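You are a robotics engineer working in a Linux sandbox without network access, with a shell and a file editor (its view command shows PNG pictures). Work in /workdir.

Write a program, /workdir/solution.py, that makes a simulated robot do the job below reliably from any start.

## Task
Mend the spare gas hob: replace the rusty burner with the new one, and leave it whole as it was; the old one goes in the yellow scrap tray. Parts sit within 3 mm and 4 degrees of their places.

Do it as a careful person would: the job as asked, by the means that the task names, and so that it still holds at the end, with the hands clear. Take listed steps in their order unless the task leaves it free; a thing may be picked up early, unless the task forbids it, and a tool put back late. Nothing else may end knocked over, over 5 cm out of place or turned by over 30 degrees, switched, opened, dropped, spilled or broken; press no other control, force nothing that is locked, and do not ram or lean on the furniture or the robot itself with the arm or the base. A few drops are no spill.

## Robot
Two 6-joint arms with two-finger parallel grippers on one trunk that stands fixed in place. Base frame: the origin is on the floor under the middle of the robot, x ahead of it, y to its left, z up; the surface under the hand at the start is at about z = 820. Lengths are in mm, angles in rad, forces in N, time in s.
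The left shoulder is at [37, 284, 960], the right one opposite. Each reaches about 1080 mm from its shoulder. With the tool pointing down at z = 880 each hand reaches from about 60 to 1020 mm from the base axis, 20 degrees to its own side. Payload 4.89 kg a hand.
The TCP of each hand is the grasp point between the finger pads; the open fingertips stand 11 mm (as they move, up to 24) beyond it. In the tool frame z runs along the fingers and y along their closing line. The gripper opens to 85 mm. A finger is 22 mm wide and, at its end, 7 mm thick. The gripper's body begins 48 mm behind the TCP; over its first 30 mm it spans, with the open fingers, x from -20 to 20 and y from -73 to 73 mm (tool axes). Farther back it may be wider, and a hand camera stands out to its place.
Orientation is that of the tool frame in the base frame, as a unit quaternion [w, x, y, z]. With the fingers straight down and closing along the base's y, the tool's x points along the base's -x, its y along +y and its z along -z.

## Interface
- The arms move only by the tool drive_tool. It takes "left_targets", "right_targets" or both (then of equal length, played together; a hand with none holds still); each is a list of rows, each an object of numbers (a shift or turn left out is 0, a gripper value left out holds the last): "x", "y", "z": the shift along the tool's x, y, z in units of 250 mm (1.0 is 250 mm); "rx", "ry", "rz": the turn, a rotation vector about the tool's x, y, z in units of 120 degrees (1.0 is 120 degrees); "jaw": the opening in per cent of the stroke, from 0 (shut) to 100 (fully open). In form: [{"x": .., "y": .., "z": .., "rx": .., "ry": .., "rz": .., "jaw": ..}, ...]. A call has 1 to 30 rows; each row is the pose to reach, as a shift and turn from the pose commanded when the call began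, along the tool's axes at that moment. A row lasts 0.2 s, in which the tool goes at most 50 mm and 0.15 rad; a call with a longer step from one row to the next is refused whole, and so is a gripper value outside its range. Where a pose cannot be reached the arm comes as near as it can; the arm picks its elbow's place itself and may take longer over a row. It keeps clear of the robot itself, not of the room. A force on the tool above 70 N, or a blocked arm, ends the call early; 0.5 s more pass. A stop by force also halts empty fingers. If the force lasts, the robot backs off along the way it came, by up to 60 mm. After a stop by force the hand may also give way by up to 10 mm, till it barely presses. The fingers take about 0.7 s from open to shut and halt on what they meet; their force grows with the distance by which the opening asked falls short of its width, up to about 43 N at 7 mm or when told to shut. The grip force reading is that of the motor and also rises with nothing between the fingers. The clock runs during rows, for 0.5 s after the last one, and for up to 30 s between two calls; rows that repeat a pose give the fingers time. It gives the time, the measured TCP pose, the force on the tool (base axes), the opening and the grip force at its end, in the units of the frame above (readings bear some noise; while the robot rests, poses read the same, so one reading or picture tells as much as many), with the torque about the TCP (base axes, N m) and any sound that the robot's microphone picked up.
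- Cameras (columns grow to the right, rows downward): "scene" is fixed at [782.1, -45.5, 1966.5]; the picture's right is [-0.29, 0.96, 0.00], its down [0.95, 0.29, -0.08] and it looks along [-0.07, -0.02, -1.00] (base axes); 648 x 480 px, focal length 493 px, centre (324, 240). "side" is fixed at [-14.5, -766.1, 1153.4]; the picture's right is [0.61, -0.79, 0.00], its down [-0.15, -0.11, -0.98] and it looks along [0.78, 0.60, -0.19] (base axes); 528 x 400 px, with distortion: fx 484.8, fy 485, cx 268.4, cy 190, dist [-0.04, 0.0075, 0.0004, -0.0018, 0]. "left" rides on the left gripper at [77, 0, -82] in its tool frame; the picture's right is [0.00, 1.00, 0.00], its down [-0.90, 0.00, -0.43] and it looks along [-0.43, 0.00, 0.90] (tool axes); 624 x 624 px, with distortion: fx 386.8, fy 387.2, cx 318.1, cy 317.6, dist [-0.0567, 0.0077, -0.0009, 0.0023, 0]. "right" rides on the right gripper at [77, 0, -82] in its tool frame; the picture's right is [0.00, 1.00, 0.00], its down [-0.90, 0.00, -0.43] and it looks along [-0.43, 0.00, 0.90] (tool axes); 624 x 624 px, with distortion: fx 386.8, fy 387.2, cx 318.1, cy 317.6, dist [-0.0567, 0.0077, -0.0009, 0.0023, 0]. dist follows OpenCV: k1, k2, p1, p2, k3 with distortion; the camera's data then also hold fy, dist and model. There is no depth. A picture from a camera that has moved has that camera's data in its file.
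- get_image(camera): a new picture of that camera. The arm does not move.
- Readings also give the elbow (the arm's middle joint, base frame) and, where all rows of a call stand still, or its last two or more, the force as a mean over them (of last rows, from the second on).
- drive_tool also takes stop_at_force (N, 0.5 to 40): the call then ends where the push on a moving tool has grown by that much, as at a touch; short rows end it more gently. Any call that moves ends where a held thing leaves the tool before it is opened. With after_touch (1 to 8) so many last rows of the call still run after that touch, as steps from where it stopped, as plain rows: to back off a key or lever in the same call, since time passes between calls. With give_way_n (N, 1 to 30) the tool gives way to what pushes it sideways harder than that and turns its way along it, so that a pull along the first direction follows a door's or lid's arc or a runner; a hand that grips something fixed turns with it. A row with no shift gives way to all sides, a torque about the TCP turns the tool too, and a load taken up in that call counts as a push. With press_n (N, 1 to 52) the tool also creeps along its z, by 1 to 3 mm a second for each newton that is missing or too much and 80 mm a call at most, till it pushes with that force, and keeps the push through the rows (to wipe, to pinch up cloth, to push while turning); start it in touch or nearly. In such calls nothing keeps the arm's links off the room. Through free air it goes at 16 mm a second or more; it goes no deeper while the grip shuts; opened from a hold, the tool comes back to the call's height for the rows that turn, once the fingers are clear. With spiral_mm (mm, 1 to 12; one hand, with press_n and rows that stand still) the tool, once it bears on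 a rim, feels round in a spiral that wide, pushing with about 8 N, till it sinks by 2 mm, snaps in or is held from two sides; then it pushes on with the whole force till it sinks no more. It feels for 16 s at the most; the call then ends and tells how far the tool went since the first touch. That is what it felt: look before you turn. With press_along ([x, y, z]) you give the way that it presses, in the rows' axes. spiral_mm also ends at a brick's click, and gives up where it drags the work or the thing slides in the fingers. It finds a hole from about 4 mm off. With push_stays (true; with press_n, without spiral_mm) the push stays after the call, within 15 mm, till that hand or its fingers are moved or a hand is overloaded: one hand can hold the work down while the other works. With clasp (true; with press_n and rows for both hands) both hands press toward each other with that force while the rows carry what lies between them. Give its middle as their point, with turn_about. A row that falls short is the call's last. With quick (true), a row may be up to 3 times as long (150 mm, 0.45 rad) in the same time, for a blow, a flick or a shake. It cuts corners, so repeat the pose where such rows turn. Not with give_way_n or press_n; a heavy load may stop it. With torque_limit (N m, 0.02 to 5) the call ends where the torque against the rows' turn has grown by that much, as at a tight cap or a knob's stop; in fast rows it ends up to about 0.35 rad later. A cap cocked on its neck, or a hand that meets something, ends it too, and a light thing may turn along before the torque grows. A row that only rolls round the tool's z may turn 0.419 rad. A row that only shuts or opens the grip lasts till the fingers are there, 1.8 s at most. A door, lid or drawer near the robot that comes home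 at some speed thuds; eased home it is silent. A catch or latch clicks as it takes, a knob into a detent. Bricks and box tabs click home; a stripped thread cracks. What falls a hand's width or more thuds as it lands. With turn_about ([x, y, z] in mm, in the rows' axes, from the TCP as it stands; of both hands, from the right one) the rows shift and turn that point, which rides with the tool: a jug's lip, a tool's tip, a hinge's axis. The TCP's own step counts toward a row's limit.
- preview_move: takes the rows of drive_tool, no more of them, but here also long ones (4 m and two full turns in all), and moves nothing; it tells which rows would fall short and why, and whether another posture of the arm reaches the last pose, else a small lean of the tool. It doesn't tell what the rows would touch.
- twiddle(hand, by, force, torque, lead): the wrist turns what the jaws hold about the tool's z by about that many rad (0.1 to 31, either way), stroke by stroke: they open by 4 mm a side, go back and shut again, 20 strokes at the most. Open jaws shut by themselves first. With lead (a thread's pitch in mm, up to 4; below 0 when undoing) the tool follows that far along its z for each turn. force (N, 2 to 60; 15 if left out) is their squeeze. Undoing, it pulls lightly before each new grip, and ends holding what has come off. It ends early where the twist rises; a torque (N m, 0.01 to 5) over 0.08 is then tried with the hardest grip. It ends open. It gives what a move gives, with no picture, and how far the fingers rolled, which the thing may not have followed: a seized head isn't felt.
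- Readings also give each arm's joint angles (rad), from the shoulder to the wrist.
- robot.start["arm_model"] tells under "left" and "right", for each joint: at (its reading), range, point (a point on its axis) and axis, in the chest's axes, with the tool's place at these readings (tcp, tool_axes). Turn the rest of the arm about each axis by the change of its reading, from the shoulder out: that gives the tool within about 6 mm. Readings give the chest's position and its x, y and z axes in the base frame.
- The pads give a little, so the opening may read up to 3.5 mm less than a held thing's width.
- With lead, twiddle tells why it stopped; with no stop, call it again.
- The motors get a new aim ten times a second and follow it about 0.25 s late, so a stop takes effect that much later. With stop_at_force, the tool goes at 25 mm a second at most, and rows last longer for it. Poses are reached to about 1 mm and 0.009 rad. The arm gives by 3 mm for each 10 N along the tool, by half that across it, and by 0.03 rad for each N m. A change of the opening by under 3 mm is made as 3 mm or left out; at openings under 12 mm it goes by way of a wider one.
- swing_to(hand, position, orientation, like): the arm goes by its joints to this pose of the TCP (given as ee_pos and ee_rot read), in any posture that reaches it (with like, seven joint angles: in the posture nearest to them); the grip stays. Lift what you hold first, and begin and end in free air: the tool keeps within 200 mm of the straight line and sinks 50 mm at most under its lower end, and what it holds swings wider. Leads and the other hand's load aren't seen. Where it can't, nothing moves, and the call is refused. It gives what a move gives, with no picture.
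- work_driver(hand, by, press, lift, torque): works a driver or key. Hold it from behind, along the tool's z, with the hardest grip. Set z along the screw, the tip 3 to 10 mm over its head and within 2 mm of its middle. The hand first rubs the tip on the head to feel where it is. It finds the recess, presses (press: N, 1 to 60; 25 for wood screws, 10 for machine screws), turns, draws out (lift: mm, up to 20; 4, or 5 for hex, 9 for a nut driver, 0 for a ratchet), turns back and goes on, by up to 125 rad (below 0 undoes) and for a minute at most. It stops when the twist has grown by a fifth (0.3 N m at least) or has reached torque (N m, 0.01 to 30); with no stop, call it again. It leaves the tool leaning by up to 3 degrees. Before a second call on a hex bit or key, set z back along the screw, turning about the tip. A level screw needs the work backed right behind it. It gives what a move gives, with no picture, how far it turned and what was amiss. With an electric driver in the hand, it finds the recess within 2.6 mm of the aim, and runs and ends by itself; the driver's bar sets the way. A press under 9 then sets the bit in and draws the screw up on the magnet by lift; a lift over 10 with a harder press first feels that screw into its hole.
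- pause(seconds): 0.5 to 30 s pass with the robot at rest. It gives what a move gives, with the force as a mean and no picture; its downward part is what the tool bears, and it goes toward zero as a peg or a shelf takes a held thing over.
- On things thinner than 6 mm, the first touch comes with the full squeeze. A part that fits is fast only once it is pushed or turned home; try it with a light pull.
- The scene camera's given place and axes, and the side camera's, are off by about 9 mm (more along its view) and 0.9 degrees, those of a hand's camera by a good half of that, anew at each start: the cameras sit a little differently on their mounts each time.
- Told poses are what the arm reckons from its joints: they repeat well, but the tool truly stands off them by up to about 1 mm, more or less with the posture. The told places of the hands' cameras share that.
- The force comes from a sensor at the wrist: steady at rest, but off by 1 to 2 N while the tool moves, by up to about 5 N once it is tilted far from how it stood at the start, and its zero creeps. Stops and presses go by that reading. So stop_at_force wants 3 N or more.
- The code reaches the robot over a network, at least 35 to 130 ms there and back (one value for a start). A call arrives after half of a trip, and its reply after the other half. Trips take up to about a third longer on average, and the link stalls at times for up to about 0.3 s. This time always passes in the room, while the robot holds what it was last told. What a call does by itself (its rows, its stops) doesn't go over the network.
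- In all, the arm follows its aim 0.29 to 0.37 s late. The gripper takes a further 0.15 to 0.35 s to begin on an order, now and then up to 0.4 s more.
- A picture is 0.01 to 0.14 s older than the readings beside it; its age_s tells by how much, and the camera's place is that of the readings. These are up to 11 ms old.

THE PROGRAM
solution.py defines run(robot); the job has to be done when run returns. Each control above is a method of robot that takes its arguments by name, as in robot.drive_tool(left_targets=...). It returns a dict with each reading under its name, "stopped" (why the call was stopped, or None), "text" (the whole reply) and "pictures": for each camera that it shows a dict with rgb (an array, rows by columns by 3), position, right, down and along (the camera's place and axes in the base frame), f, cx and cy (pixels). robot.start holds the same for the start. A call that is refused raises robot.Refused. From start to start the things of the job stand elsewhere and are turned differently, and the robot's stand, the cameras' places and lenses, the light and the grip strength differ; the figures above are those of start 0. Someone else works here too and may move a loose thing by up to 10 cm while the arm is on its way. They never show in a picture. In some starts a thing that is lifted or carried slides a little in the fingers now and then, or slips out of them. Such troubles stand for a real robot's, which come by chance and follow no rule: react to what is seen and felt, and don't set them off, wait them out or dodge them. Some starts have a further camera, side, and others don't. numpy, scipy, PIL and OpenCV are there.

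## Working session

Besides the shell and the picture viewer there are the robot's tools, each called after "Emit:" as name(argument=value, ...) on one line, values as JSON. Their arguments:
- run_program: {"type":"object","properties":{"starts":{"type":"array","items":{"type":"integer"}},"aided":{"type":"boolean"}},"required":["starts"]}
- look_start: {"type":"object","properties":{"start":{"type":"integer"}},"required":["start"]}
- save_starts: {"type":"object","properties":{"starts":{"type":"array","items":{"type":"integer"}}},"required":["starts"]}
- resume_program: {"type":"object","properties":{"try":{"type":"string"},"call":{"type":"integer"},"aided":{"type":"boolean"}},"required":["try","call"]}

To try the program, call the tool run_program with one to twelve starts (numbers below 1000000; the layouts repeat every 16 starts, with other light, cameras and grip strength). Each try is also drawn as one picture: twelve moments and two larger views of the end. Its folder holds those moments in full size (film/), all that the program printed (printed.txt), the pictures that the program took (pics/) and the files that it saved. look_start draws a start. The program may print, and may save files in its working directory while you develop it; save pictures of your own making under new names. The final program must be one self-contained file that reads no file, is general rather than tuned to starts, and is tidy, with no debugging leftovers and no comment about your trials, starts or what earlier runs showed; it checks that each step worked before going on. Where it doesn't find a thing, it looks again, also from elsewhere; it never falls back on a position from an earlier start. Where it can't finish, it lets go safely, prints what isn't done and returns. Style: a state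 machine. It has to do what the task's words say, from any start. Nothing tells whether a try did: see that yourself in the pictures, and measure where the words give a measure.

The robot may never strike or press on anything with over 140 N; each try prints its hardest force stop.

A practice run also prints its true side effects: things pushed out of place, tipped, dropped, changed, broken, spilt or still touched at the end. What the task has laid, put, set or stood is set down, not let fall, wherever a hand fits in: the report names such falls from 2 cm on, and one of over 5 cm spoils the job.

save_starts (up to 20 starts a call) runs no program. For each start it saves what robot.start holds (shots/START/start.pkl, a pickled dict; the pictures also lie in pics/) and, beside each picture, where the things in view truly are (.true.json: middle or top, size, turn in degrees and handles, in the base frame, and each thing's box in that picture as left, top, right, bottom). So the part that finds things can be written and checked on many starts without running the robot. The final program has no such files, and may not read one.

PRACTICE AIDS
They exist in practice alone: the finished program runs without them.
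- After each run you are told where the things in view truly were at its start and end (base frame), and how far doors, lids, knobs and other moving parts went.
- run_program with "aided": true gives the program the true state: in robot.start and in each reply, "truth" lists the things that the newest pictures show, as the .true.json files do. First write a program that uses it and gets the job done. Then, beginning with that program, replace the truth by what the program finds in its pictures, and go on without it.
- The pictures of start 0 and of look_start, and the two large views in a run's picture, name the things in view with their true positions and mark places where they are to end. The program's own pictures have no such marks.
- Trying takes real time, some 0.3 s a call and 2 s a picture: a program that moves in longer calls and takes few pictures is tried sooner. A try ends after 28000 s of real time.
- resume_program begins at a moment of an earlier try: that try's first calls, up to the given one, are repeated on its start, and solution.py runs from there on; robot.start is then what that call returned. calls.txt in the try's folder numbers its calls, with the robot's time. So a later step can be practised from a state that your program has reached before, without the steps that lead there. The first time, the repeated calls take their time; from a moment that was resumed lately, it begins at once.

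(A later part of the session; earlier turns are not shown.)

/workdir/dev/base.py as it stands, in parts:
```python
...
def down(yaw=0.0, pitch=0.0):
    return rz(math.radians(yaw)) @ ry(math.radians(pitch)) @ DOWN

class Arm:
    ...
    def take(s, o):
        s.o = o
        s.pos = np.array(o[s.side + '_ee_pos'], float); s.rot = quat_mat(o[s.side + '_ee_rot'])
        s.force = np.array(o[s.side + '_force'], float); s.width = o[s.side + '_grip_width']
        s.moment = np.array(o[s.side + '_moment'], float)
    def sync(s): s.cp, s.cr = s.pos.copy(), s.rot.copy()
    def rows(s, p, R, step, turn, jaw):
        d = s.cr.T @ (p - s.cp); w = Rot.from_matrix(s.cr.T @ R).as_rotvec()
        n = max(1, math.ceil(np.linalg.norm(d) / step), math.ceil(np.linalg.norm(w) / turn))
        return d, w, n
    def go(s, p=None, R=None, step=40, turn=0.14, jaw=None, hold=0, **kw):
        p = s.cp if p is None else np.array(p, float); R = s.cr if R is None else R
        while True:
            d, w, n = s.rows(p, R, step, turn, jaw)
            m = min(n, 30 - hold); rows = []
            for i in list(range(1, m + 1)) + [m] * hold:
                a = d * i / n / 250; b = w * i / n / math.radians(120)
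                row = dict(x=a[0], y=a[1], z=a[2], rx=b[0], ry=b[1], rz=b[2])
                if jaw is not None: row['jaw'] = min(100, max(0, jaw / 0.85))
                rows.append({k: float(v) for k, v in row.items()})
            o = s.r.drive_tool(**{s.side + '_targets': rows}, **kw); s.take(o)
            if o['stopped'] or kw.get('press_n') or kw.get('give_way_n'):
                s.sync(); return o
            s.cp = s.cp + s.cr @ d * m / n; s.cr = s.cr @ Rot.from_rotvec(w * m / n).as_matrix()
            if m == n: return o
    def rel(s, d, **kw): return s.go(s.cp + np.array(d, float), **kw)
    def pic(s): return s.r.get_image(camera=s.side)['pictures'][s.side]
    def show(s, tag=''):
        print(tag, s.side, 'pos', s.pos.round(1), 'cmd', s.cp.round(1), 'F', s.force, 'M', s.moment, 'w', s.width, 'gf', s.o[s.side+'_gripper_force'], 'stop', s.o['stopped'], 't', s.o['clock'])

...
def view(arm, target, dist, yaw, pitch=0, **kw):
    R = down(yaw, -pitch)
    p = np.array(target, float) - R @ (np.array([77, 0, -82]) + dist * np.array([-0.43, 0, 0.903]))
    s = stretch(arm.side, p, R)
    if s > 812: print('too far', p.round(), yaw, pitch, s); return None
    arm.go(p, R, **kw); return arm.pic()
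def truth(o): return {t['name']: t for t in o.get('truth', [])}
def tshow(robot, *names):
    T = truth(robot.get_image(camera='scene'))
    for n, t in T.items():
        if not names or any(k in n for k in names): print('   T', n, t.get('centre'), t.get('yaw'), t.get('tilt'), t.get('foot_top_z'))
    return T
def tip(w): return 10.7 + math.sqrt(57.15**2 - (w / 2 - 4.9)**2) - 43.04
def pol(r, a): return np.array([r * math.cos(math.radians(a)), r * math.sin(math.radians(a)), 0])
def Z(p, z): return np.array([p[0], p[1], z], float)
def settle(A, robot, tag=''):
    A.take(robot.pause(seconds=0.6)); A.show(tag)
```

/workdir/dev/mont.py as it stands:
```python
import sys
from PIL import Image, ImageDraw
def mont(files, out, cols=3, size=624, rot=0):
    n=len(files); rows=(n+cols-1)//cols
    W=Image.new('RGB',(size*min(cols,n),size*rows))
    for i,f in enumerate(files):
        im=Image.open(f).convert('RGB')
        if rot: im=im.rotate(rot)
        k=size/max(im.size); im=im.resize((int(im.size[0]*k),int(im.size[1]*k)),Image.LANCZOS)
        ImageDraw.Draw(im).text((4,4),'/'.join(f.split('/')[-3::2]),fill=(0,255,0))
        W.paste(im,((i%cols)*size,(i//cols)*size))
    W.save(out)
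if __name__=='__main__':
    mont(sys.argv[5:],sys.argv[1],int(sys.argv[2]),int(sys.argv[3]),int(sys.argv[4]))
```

View /tmp/a.png

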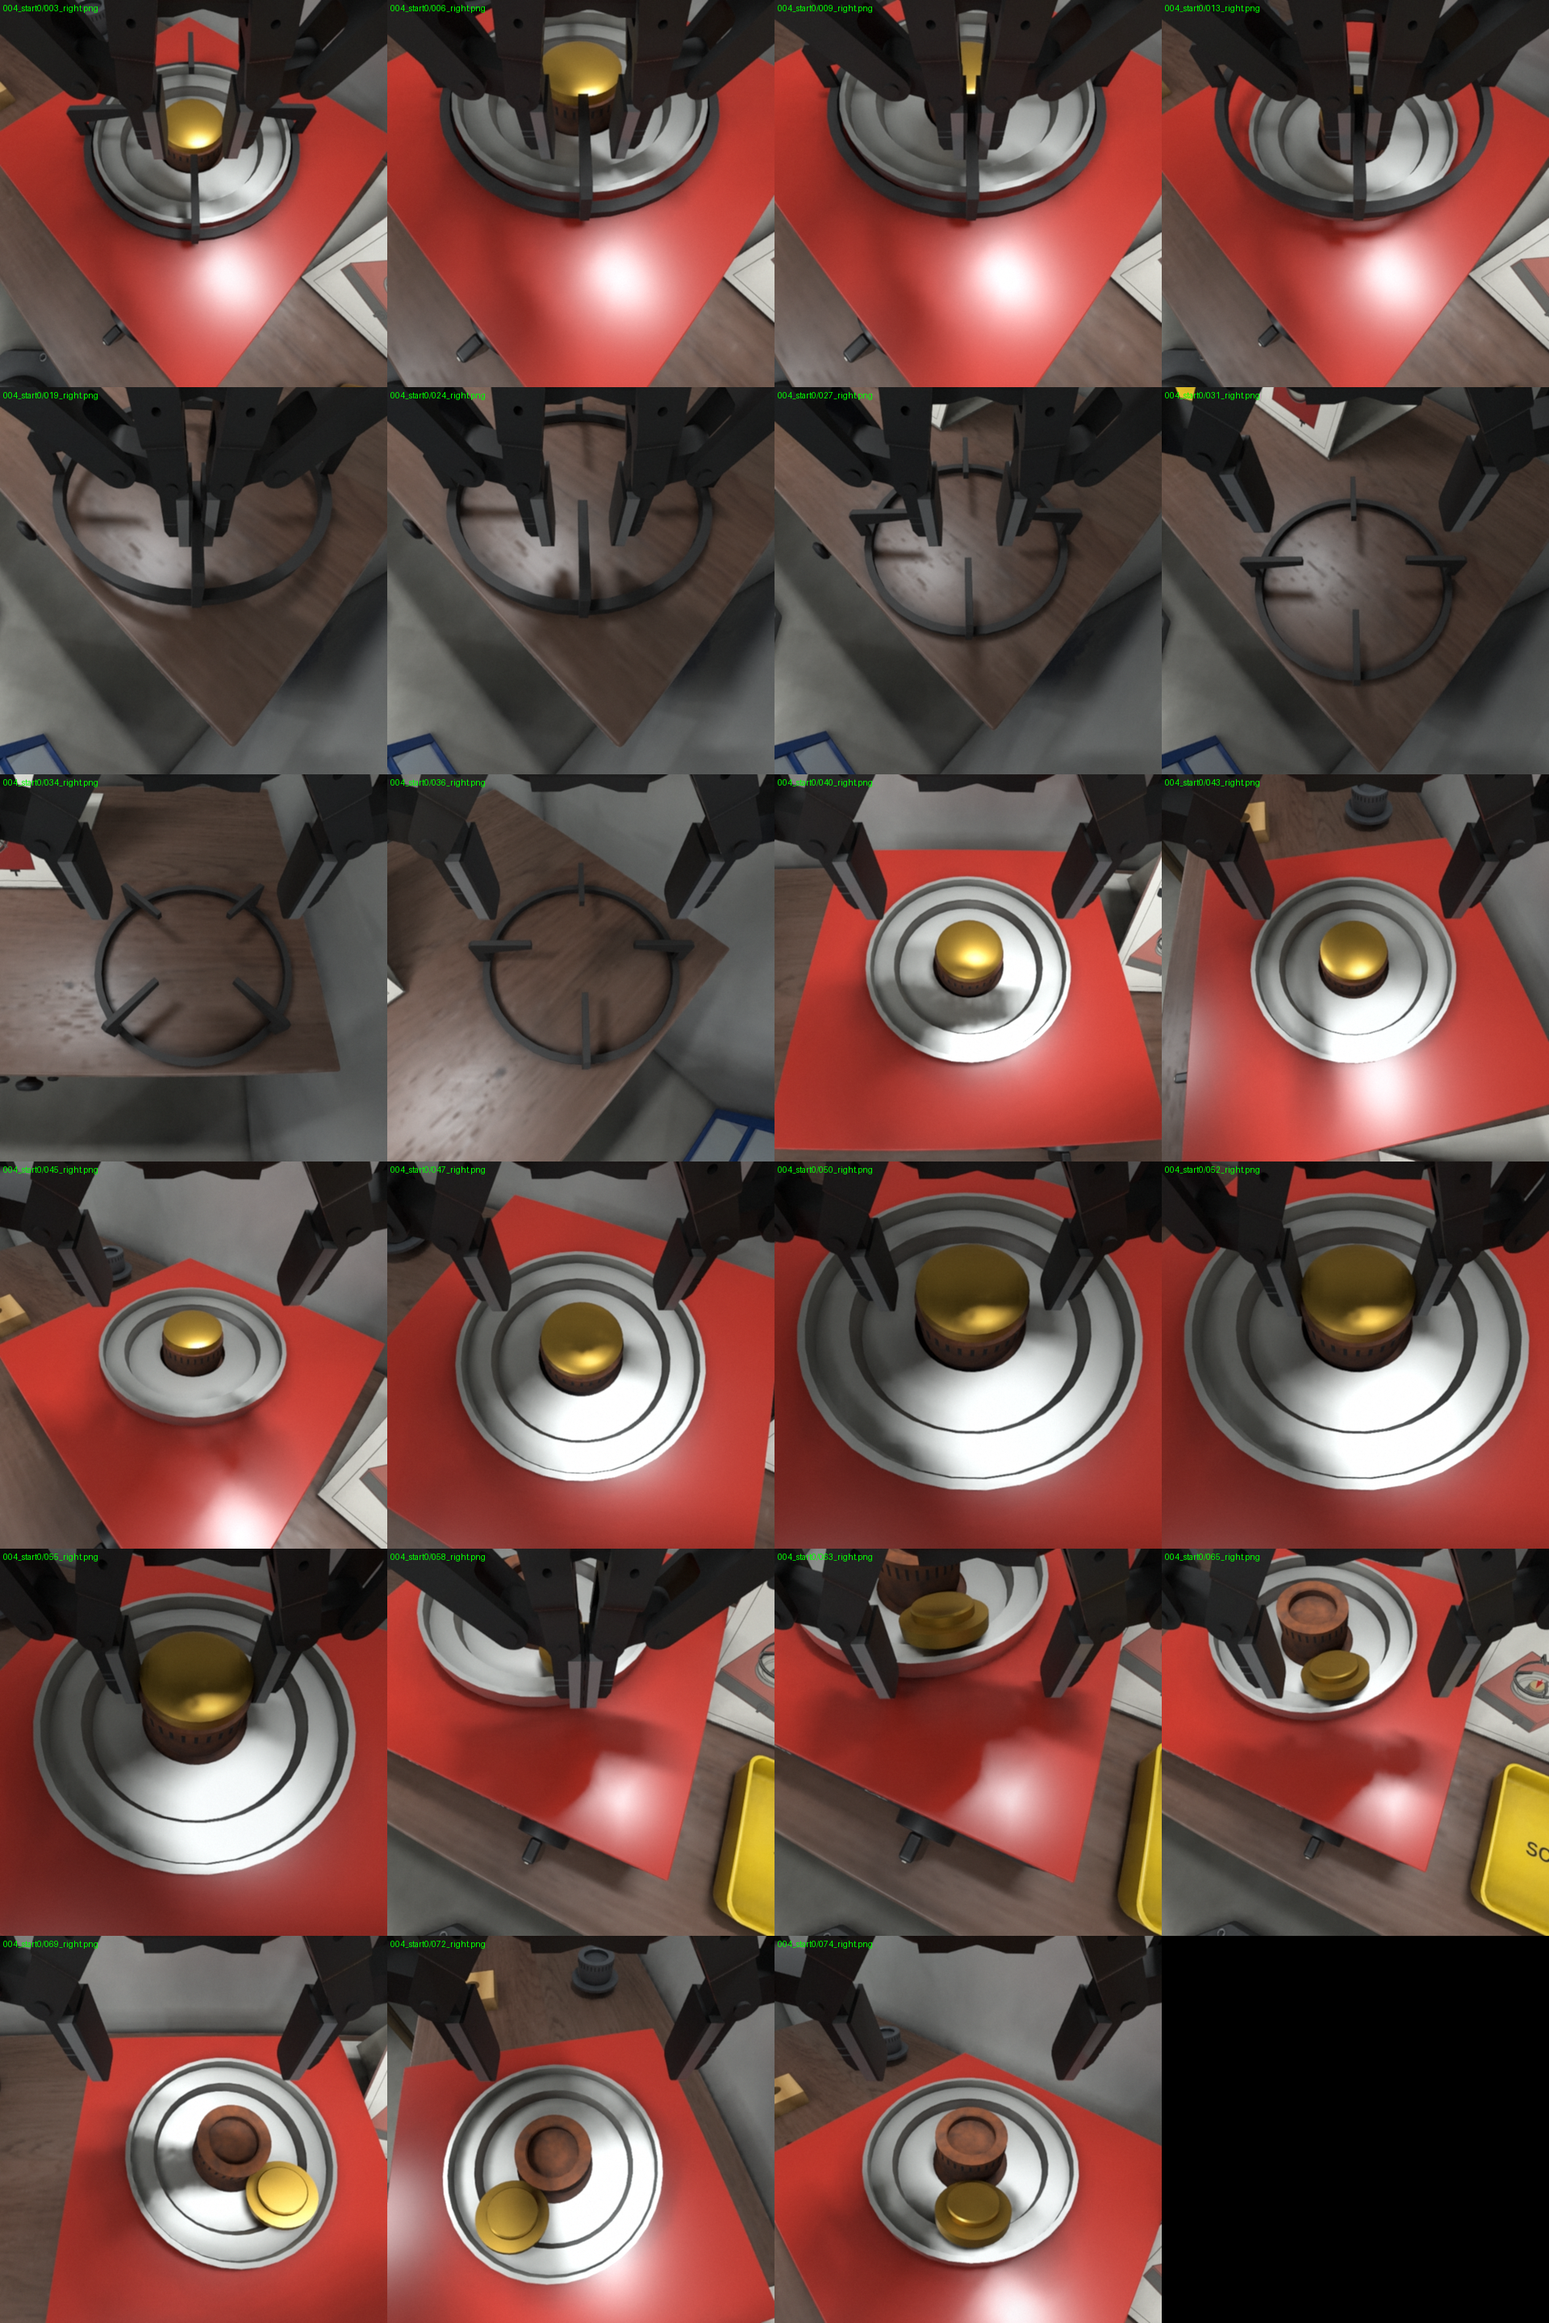

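```bash
cd /workdir; python3 - <<'EOF'
s=open('dev/base.py').read()
a=s.index("    def go(s"); b=s.index("    def rel(s")
s=s[:a]+'''    def go(s, p=None, R=None, step=40, turn=0.12, jaw=None, hold=0, **kw):
        p = s.cp if p is None else np.array(p, float); R = s.cr if R is None else R
        while True:
            d, w, n = s.rows(p, R, step, turn, jaw)
            m = min(n, 30 - hold); rows = []
            for i in list(range(1, m + 1)) + [m] * hold:
                a = d * i / n / 250; b = w * i / n / math.radians(120)
                row = dict(x=a[0], y=a[1], z=a[2], rx=b[0], ry=b[1], rz=b[2])
                if jaw is not None: row['jaw'] = min(100, max(0, jaw / 0.85))
                rows.append({k: float(v) for k, v in row.items()})
            o = s.r.drive_tool(**{s.side + '_targets': rows}, **kw); s.take(o)
            if o['stopped']:
                if "row's line" in o['stopped']:
                    u = s.cr @ d / np.linalg.norm(d); s.cp = s.cp + u * (u @ (s.pos - s.cp))
                else: s.sync()
                return o
            s.cp = s.cp + s.cr @ d * m / n; s.cr = s.cr @ Rot.from_rotvec(w * m / n).as_matrix()
            if np.linalg.norm(s.cp - s.pos) > 3 and np.linalg.norm(s.force) < 8:
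                print('   SHORT', s.cp, s.pos); s.sync()
            if m == n: return o
'''+s[b:]
s=s.replace("'cmd', s.cp.round(1),","'err', (s.pos-s.cp).round(1), np.degrees(Rot.from_matrix(s.rot@s.cr.T).as_rotvec()).round(2),").replace("'stop', s.o['stopped'],","'stop', (s.o['stopped'] or '')[8:70],")
open('dev/base.py','w').write(s)
EOF
cat dev/base.py > solution.py; cat >> solution.py <<'EOF'

def run(robot):
    L, R = Arm(robot, 'left'), Arm(robot, 'right')
    H = np.array([801, -50, 895.0])
    R.go([600, -200, 1100], down(20, 0))
    g = H + pol(62, -135)
    R.go(Z(g, 990), down(45), jaw=30)
    R.go(Z(g, 937), step=15); settle(R, robot, 'pre')
    R.go(jaw=0, hold=2); R.show('grip')
    R.rel([0, 0, 40], step=8); settle(R, robot, 'lifted'); tshow(robot, 'pan')
    P = H + [-115, -720, 0] + pol(62, -135)
    R.go([P[0] - 10, g[1], 977], step=20);  tshow(robot, 'pan'); R.go([P[0] - 10, P[1], 977], step=25); tshow(robot, 'pan'); R.go(Z(P, 880), step=15); tshow(robot, 'pan')
    R.go(Z(P, 855), step=2, stop_at_force=4); settle(R, robot, 'down')
    R.rel([0,0,-2]); settle(R, robot, 'down')
    R.go(jaw=30, hold=2); R.rel([0, 0, 60]); tshow(robot, 'pan')
    R.go(Z(P, 1020), jaw=85)
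    R.go([650, -300, 1050], down(0))
    # cap
    R.go(Z(H, 980), down(25), jaw=68); R.show()
    R.go(Z(H, 910.3 + tip(54)), step=10); R.pic(); R.show()
    R.go(jaw=0, hold=2); R.show('cap grip'); R.pic()
    R.rel([0, 0, 20], step=8); settle(R, robot, 'lifted'); R.pic(); tshow(robot, 'cap', 'rusty')
    C = H + [-105, 105, 0]
    R.go(Z(C, 950), step=20); R.pic()
    R.go(Z(C, 915), step=2, stop_at_force=3); settle(R, robot, 'down')
    R.go(jaw=68, hold=2); R.pic(); R.rel([0, 0, 50]); R.pic(); tshow(robot, 'cap')
    R.go(jaw=85)
    view(R, Z(C,900), 150, 45, 0); view(R, Z(C,900), 200, 45, 35)
    for dist, yaw, pitch in [(220, 0, 0), (220, 80, 0), (240, 45, 20)]:
        view(R, H, dist, yaw, pitch)
    # bowl
    g = H + pol(84, -135)
    R.go(Z(g, 970), down(-45), jaw=24); R.pic()
    R.go(Z(g, 930), step=10); R.go(Z(g, 915), step=2, stop_at_force=4); settle(R, robot, 'bowl touch')
    R.rel([0, 0, 1.5]); R.pic()
    R.go(jaw=0, hold=2); R.show('bowl grip'); R.pic(); zb = R.cp[2]
    R.rel([0, 0, 45], step=5); settle(R, robot, 'lifted'); R.pic(); tshow(robot, 'bowl', 'rusty')
    B = H + [-125, -500, 0] + pol(84, -135)
    R.go([B[0], g[1]-60, R.cp[2]], step=20); R.go(Z(B, R.cp[2]), step=25); R.pic(); R.go(Z(B, zb - 63 + 15), step=15); tshow(robot, 'bowl')
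    R.go(Z(B, zb - 70), step=2, stop_at_force=3); settle(R, robot, 'down')
    R.go(jaw=24, hold=2); R.pic(); R.rel([0, 0, 60]); tshow(robot, 'bowl')
    R.go(jaw=85)
    for dist, yaw, pitch in [(230, -45, 0), (230, 0, 0), (300, 0, 35)]:
        view(R, H + [-125, -500, -60], dist, yaw, pitch)
    R.go([650, -300, 1050], down(0))
    for dist, yaw, pitch in [(220, 0, 0), (220, 80, 0), (240, 45, 20)]:
        view(R, H, dist, yaw, pitch)
    # rusty
    R.go(Z(H, 980), down(25), jaw=76); R.pic()
    R.go(Z(H, 886 + tip(58)), step=10); R.pic()
    R.go(jaw=0, hold=2); R.show('burner grip'); R.pic()
    R.rel([0, 0, 60], step=5); settle(R, robot, 'lifted'); R.pic(); tshow(robot, 'rusty', 'hob')
    T = np.array([691, -360, 0])
    R.go([720, -160, 966], step=25); R.pic()
    R.go(Z(T, 966), step=25); R.pic(); R.go(Z(T, 890), step=15)
    R.go(Z(T, 870), step=2, stop_at_force=3); settle(R, robot, 'down')
    R.go(jaw=76, hold=2); R.pic(); R.rel([0, 0, 70]); R.pic(); tshow(robot, 'rusty')
    R.go([650, -300, 1050], down(0), jaw=85)
    for dist, yaw, pitch in [(220, 0, 0), (220, 80, 0), (240, 45, 15), (160, 25, 0)]:
        view(R, Z(H, 870), dist, yaw, pitch)
    R.go(Z(H, 940), down(25), jaw=0)
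    R.go(Z(H+pol(14,115), 905)); R.go(Z(H+pol(14,115), 880), step=2, stop_at_force=4); settle(R, robot, 'socket top')
    R.go(Z(H+pol(14,115), 940)); R.go([650, -300, 1050], down(0), jaw=85)
EOF
```

```text
(no output)
```

Emit:
run_program(starts=[0], aided=true)

```text
start 0: the program ran to its end; ended at 162 s after 127 calls; force stops 0; side effects: none; picture: runs/005_start0/film.png
truly, at the start (base frame, mm): new burner middle [885.0, 248.0, 848.0], turned 116.0 degrees; drip bowl middle [801.0, -50.0, 895.0], turned -90.0 degrees; flame cap middle [801.0, -50.0, 911.0], turned -90.0 degrees; pan support middle [801.0, -50.0, 915.0], turned -90.0 degrees; rusty burner middle [801.0, -50.0, 880.0], turned -90.0 degrees; yellow scrap tray top [691.0, -360.0, 824.0], turned -90.0 degrees; wooden block middle [676.0, 260.0, 832.0], turned -90.0 degrees; scrap tray middle [691.0, -360.0, 835.0], turned -90.0 degrees; spare hob knob middle [652.0, -120.0, 860.0], turned to 0.0 degrees (shut 0.0, open 90.0); gas hob leaflet middle [882.0, -424.0, 953.0], turned -92.0 degrees
truly, at the end (base frame, mm): new burner middle [885.0, 248.0, 848.0], turned 116.0 degrees; drip bowl middle [676.0, -551.0, 832.0], turned -90.0 degrees; flame cap middle [643.0, -520.0, 834.0], turned -86.0 degrees; pan support middle [686.0, -771.0, 840.0], turned -90.0 degrees; rusty burner middle [691.0, -359.0, 852.0], turned -90.0 degrees; yellow scrap tray top [691.0, -360.0, 824.0], turned -90.0 degrees; scrap tray middle [691.0, -360.0, 835.0], turned -90.0 degrees; spare hob knob middle [652.0, -120.0, 860.0], turned to 0.0 degrees (shut 0.0, open 90.0); gas hob leaflet middle [882.0, -424.0, 953.0], turned -92.0 degrees; wooden block middle [676.0,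 260.0, 832.0], turned -90.0 degrees; spare gas hob middle [801.0, -50.0, 857.0], turned -90.0 degrees; top right dish cupboard drawer middle [721.0, -335.0, 647.0], slid to 0.0 (shut 0.0, open 308.0)
truly, parts that move: spare hob knob turns from 0 (shut) to 90 (open) degrees: 0 at the start, 0 to 0 on the way, 0 at the end; top left dish cupboard drawer slides from 0 (shut) to 308 (open) mm: 0 at the start, 0 to 0 on the way, 0 at the end; top right dish cupboard drawer slides from 0 (shut) to 308 (open) mm: 0 at the start, 0 to 0 on the way, 0 at the end; right dish cupboard door turns from 0 (shut) to 108 (open) degrees: 0 at the start, 0 to 0 on the way, 0 at the end
right pos [800.8 -50.  930.6] err [-0.2  0.  -0.1] [-0.06 -0.25 -0.18] F [-0.2  0.3  0.4] M [-0.05 -0.03  0.01] w 68.5 gf 0.0 stop  t 41.3
cap grip right pos [800.9 -50.1 930.9] err [-0.1 -0.1  0.2] [-0.06 -0.25 -0.18] F [-0.3  0.4  0.4] M [-0.02 -0.01  0.02] w 53.6 gf 42.1 stop  t 43.3
lifted right pos [801.1 -50.1 950.6] err [ 0.1 -0.1 -0.1] [-0.06 -0.25 -0.18] F [ 0.1  0.2 -2. ] M [-0.03  0.03 -0.01] w 53.6 gf 42.3 stop  t 45.9
   T flame cap [801.0, -50.0, 931.0] -90.0 0 [923.0, 939.0]
   T rusty burner [801.0, -50.0, 880.0] -90.0 0 [852.0, 909.0]
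down right pos [698.3  53.  919.3] err [0.1 0.2 0.4] [0. 0. 0.] F [-0.2 -0.2  0.4] M [ 0.05 -0.01  0.02] w 0.0 gf 34.0 stop  t 54.5
   T flame cap [763.0, -11.0, 902.0] -95.0 30 [876.0, 928.0]
bowl touch right pos [ 742.  -109.2  922.2] err [0.4 0.2 0. ] [0.04 0.11 0.08] F [-0.1  0.2  0.3] M [-0.04 -0.03  0.01] w 24.0 gf 0.0 stop  t 78.8
bowl grip right pos [ 741.6 -109.2  923.2] err [-0.   0.2 -0.5] [ 0.04  0.11 -0.03] F [0.  0.  0.2] M [-0.05  0.   -0.03] w 4.0 gf 39.1 stop  t 81.7
lifted right pos [ 741.5 -110.   968.4] err [-0.1 -0.6 -0.3] [0.09 0.21 0.08] F [ 0.   0.  -3.5] M [-0.2   0.13 -0.02] w 4.5 gf 39.7 stop  t 85.4
   T drip bowl [800.0, -50.0, 936.0] -90.0 3 [917.0, 955.0]
   T rusty burner [801.0, -50.0, 880.0] -90.0 0 [852.0, 909.0]
   T drip bowl [676.0, -552.0, 839.0] -90.0 6 [817.0, 862.0]
down right pos [ 616.4 -609.8  866.4] err [-0.2 -0.4  0.4] [0.3  0.12 0.08] F [ 0.3  0.1 -1.9] M [-0.01  0.1   0.  ] w 4.0 gf 39.9 stop  t 97.4
   T drip bowl [676.0, -551.0, 832.0] -90.0 0 [820.0, 845.0]
burner grip right pos [801.  -50.1 906.3] err [ 0.  -0.1  0.8] [ 0.22  0.05 -0.04] F [-0.2  0.   0.3] M [ 0.02 -0.02  0.01] w 57.6 gf 42.7 stop  t 124.0
lifted right pos [801.3 -50.1 965.8] err [ 0.3 -0.1  0.3] [ 0.22  0.05 -0.04] F [-0.1  0.1 -3.4] M [ 0.   -0.01 -0.01] w 57.6 gf 42.5 stop  t 128.4
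   T rusty burner [801.0, -50.0, 940.0] -90.0 0 [911.0, 968.0]
   T spare gas hob [801.0, -50.0, 857.0] -90.0 0 [820.0, 895.0]
   T spare hob knob [652.0, -120.0, 860.0] None None None
   T gas hob leaflet [882.0, -424.0, 953.0] -92.0 0 [820.0, 1085.0]
down right pos [ 690.9 -359.9  878.3] err [-0.1  0.1  0.1] [ 0.22  0.05 -0.04] F [-0.1  0.4 -2.1] M [-0.06 -0.01  0.02] w 57.6 gf 42.2 stop  t 138.5
   T rusty burner [691.0, -359.0, 852.0] -90.0 0 [824.0, 881.0]
socket top right pos [794.8 -37.2 894. ] err [-0.3  0.1  0. ] [ 0.25 -0.06 -0.04] F [-0.1 -0.1  0.4] M [ 0.02 -0.01  0.02] w 0.0 gf 34.4 stop  t 158.4
```

```bash
cd /workdir; head -22 runs/005_start0/printed.txt | cut -c1-170; ls runs/005_start0/pics/*right.png | wc -l; python3 dev/mont.py /tmp/a.png 5 390 180 $(ls runs/005_start0/pics/*right.png | tail -n +2 | head -20);  python3 dev/mont.py /tmp/b.png 5 390 180 $(ls runs/005_start0/pics/*right.png | tail -n +22 | head -20)
```

```text
pre right pos [757.3 -93.6 937.7] err [0.1 0.2 0.7] [ 0.    0.   -0.23] F [0.1 0.  0. ] M [0.01 0.03 0.01] w 30.1 gf 0.0 stop  t 6.4
grip right pos [757.3 -93.6 937.7] err [0.1 0.2 0.7] [ 0.04 -0.11 -0.23] F [-0.9 -0.3  0.2] M [ 0.19 -0.21  0.08] w 4.8 gf 40.7 stop  t 8.3
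lifted right pos [757.3 -94.  977.3] err [ 0.1 -0.2  0.3] [-0.19  0.17 -0.23] F [ 0.1  0.2 -4.2] M [-0.16  0.18  0.  ] w 4.8 gf 40.8 stop  t 11.2
   T pan support [801.0, -50.0, 955.0] -90.0 1 [933.0, 976.0]
   T pan support [676.0, -50.0, 955.0] -90.0 1 [933.0, 976.0]
   T pan support [676.0, -771.0, 955.0] -90.0 0 [933.0, 976.0]
   T pan support [686.0, -770.0, 858.0] -90.0 0 [837.0, 879.0]
down right pos [ 642.1 -814.3  862.5] err [-0.1 -0.5  0.1] [-0.02 -0.26 -0.08] F [-0.1  0.1 -2.7] M [-0.05  0.09  0.02] w 4.8 gf 40.0 stop  t 26.4
down right pos [ 642.  -814.4  862.4] err [-0.2 -0.6  2. ] [-0.21 -0.09 -0.08] F [ 0.2 -0.5  2.2] M [-0.08  0.18  0.01] w 4.8 gf 40.7 stop  t 28.4
   T pan support [686.0, -771.0, 840.0] -90.0 0 [820.0, 861.0]
 right pos [801.1 -49.8 980.5] err [0.1 0.2 0.5] [-0.2  -0.16 -0.04] F [ 0.2 -0.2 -0.5] M [0.05 0.03 0.  ] w 68.5 gf 0.0 stop  t 39.6
 right pos [800.8 -50.  930.6] err [-0.2  0.  -0.1] [-0.06 -0.25 -0.18] F [-0.2  0.3  0.4] M [-0.05 -0.03  0.01] w 68.5 gf 0.0 stop  t 41.3
cap grip right pos [800.9 -50.1 930.9] err [-0.1 -0.1  0.2] [-0.06 -0.25 -0.18] F [-0.3  0.4  0.4] M [-0.02 -0.01  0.02] w 53.6 gf 42.1 stop  t 43.3
lifted right pos [801.1 -50.1 950.6] err [ 0.1 -0.1 -0.1] [-0.06 -0.25 -0.18] F [ 0.1  0.2 -2. ] M [-0.03  0.03 -0.01] w 53.6 gf 42.3 stop  t 45.9
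   T flame cap [801.0, -50.0, 931.0] -90.0 0 [923.0, 939.0]
   T rusty burner [801.0, -50.0, 880.0] -90.0 0 [852.0, 909.0]
down right pos [698.3  53.  919.3] err [0.1 0.2 0.4] [0. 0. 0.] F [-0.2 -0.2  0.4] M [ 0.05 -0.01  0.02] w 0.0 gf 34.0 stop  t 54.5
   T flame cap [763.0, -11.0, 902.0] -95.0 30 [876.0, 928.0]
bowl touch right pos [ 742.  -109.2  922.2] err [0.4 0.2 0. ] [0.04 0.11 0.08] F [-0.1  0.2  0.3] M [-0.04 -0.03  0.01] w 24.0 gf 0.0 stop  t 78.8
bowl grip right pos [ 741.6 -109.2  923.2] err [-0.   0.2 -0.5] [ 0.04  0.11 -0.03] F [0.  0.  0.2] M [-0.05  0.   -0.03] w 4.0 gf 39.1 stop  t 81.7
lifted right pos [ 741.5 -110.   968.4] err [-0.1 -0.6 -0.3] [0.09 0.21 0.08] F [ 0.   0.  -3.5] M [-0.2   0.13 -0.02] w 4.5 gf 39.7 stop  t 85.4
   T drip bowl [800.0, -50.0, 936.0] -90.0 3 [917.0, 955.0]
36
```

View /tmp/a.png

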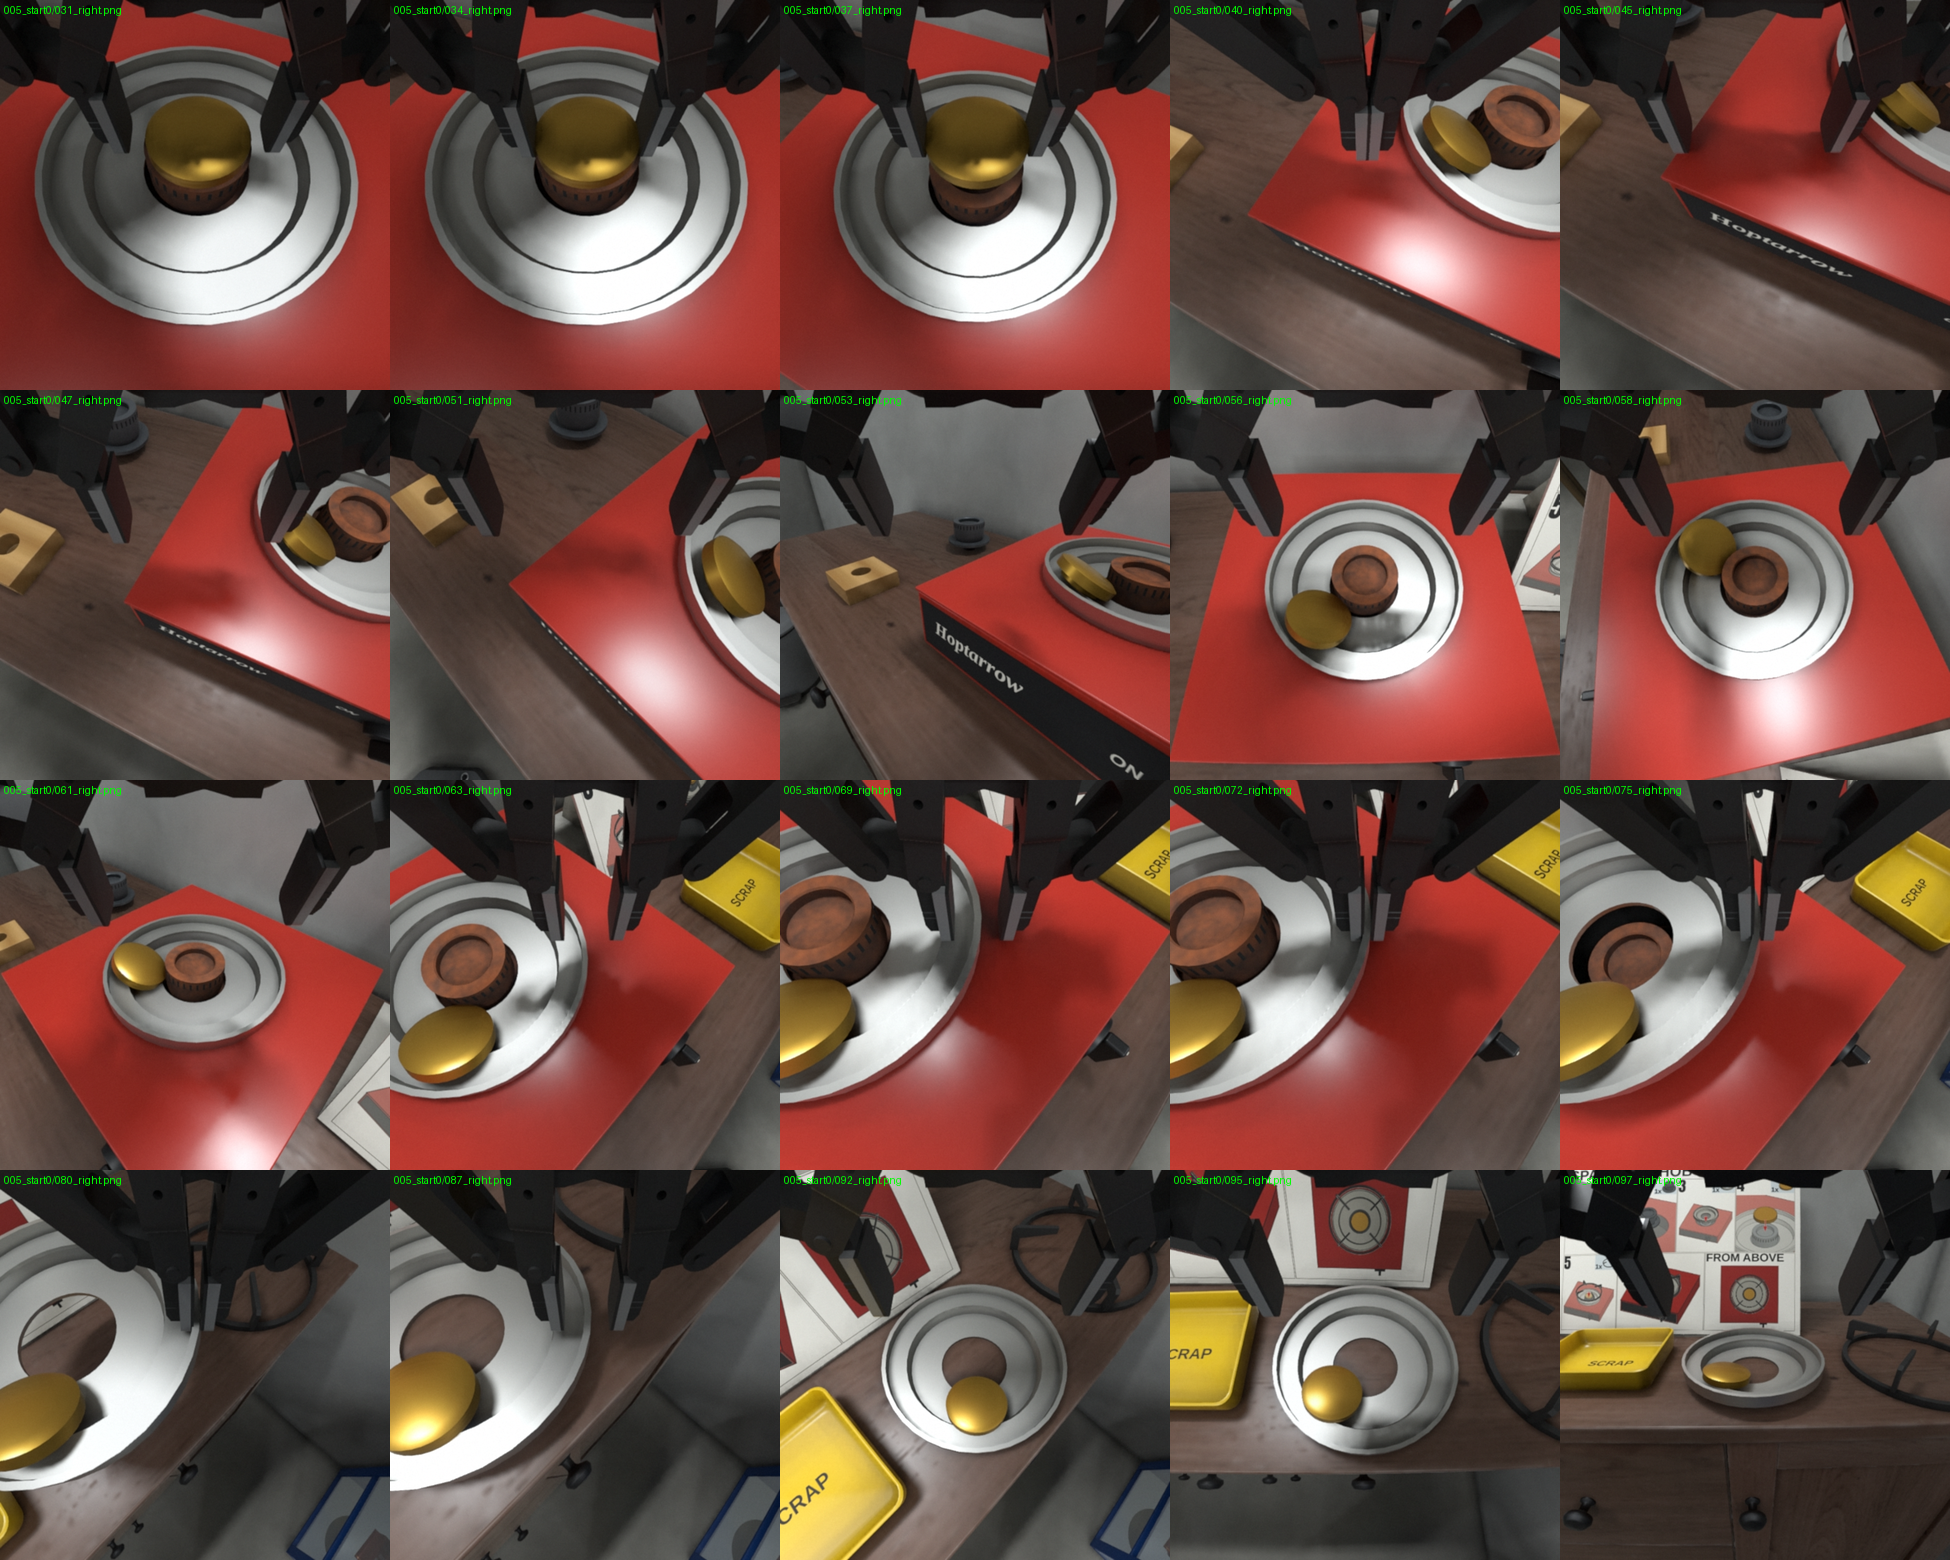

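View /tmp/b.png

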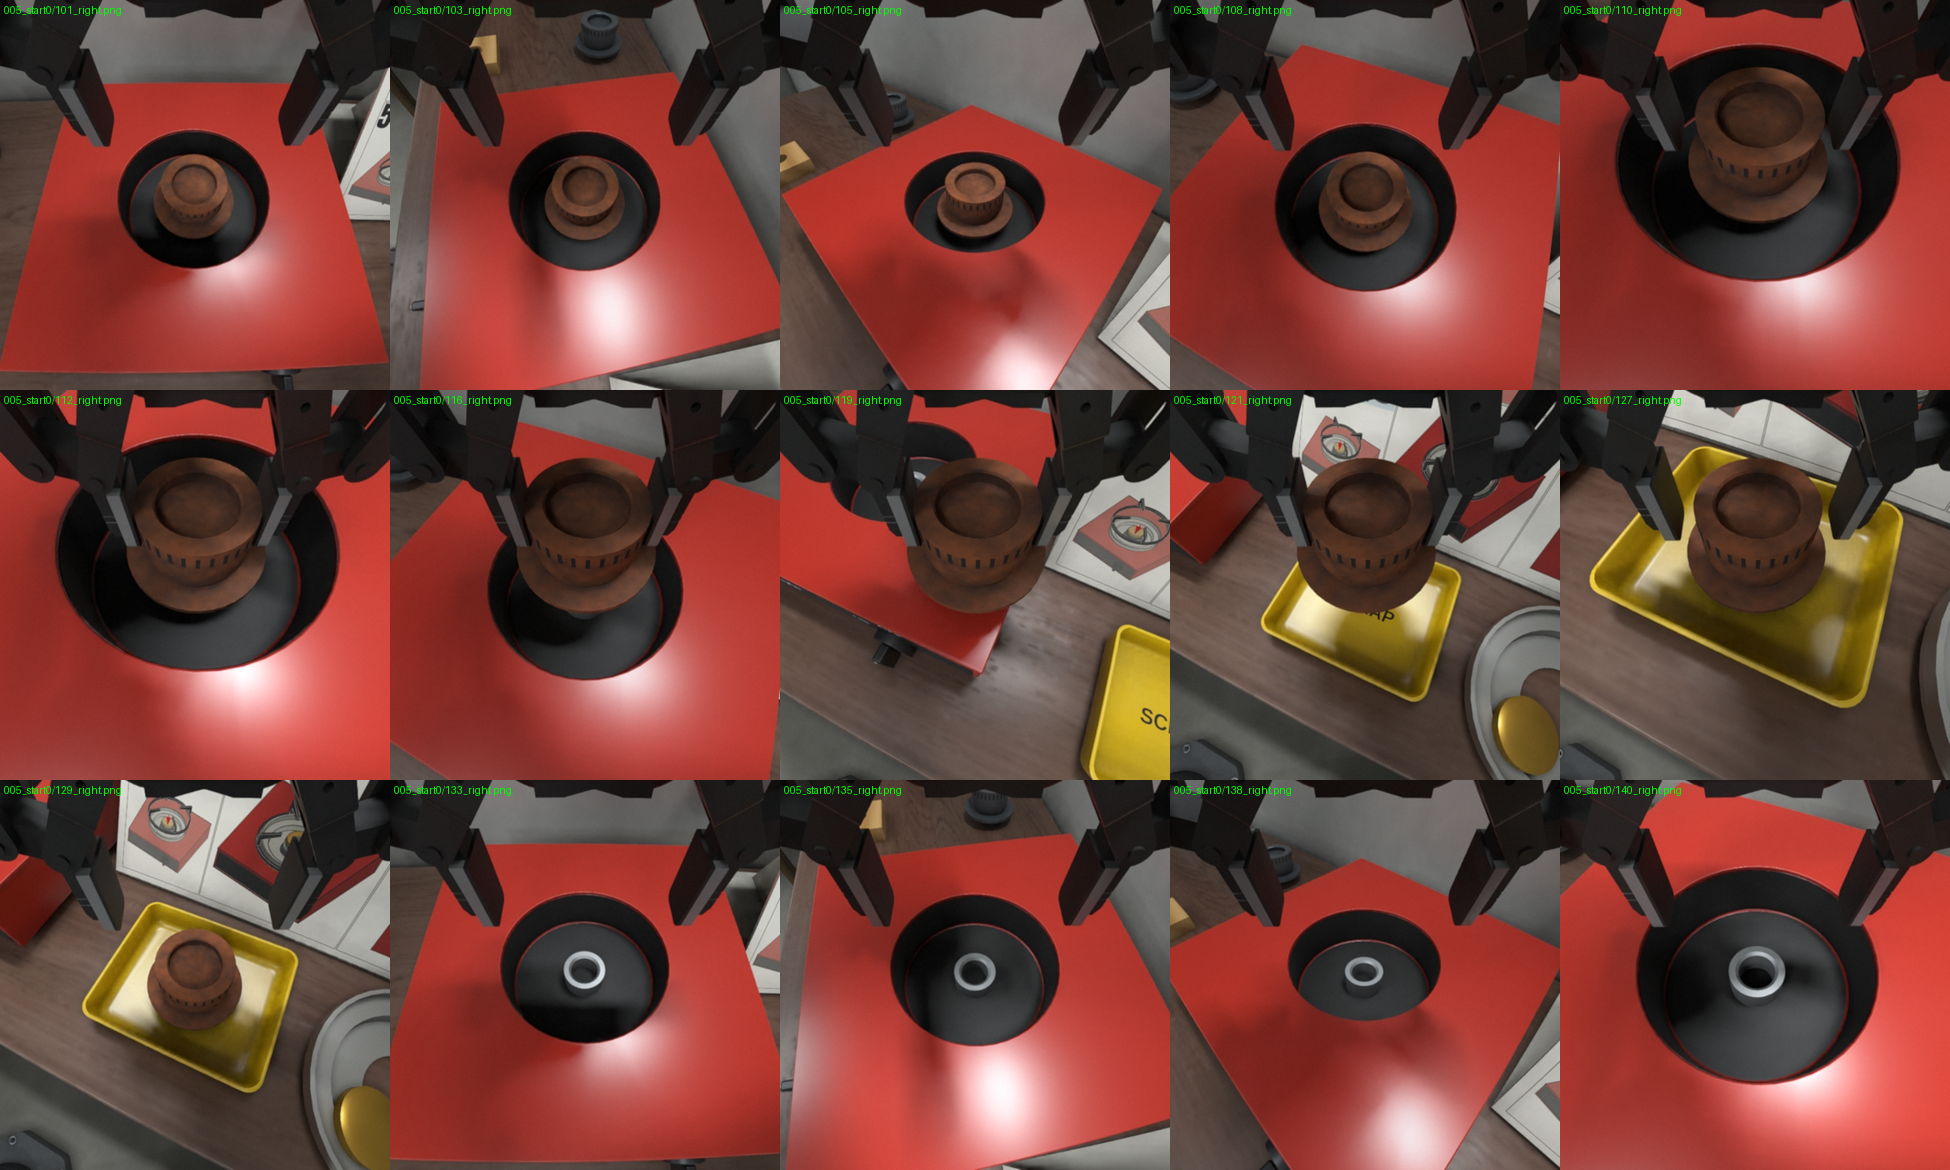

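```bash
cd /workdir; cat runs/005_start0/pics/040_right.json; echo; sed -n 28,42p runs/005_start0/calls.txt; cat dev/base.py > solution.py; cat >> solution.py <<'EOF'

def run(robot):
    L, R = Arm(robot, 'left'), Arm(robot, 'right')
    H = Z(truth(robot.start)['drip bowl']['centre'], 895)
    R.go([600, -200, 1100], down(20, 0))
    g = H + pol(62, -135)
    R.go(Z(g, 990), down(45), jaw=30)
    R.go(Z(g, 937), step=15)
    R.go(jaw=0, hold=2)
    R.rel([0, 0, 40], step=8); R.show('lift'); tshow(robot, 'pan')
    P = H + [-115, -720, 0] + pol(62, -135)
    R.go([P[0] - 10, g[1], 977], step=20); R.show(); R.go([P[0] - 10, P[1], 977], step=25); R.show(); R.go(Z(P, 880), step=15); tshow(robot, 'pan')
    R.go(Z(P, 855), step=2, stop_at_force=4)
    R.go(jaw=30, hold=2); R.rel([0, 0, 60])
    R.go(Z(P, 1020), jaw=85)
    R.go([650, -300, 1000], down(0))
    # cap
    R.go(Z(H, 958), down(25), jaw=68); R.show()
    R.go(Z(H, 910.3 + tip(54)), step=10)
    R.go(jaw=0, hold=2); R.show('cap grip')
    R.rel([0, 0, 20], step=8); settle(R, robot, 'lifted'); tshow(robot, 'cap')
    C = H + [-105, 105, 0]
    o = R.go(Z(C, 950), step=20); R.show('carried'); print([l for l in o['text'].split('\n') if 'sound' in l or 'stop' in l]); R.pic(); tshow(robot, 'cap')
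EOF
```

```text
{"position": [646.6, 3.2, 1031.2], "right": [-0.4196, 0.9076, -0.0043], "down": [0.8182, 0.3804, 0.4311], "along": [0.3929, 0.1774, -0.9023], "f": 386.8, "cx": 318.1, "cy": 317.6, "fy": 387.2, "dist": [-0.0567, 0.0077, -0.0009, 0.0023, 0], "model": "radial", "age_s": 0.054}
28 43.4 s get_image
29 44.7 s drive_tool
30 45.9 s pause
31 45.9 s get_image
32 46.0 s get_image
33 48.0 s drive_tool
34 48.1 s get_image
35 53.3 s drive_tool
36 54.5 s pause
37 56.6 s drive_tool
38 56.6 s get_image
39 57.8 s drive_tool
40 57.8 s get_image
41 57.9 s get_image
42 59.2 s drive_tool
```

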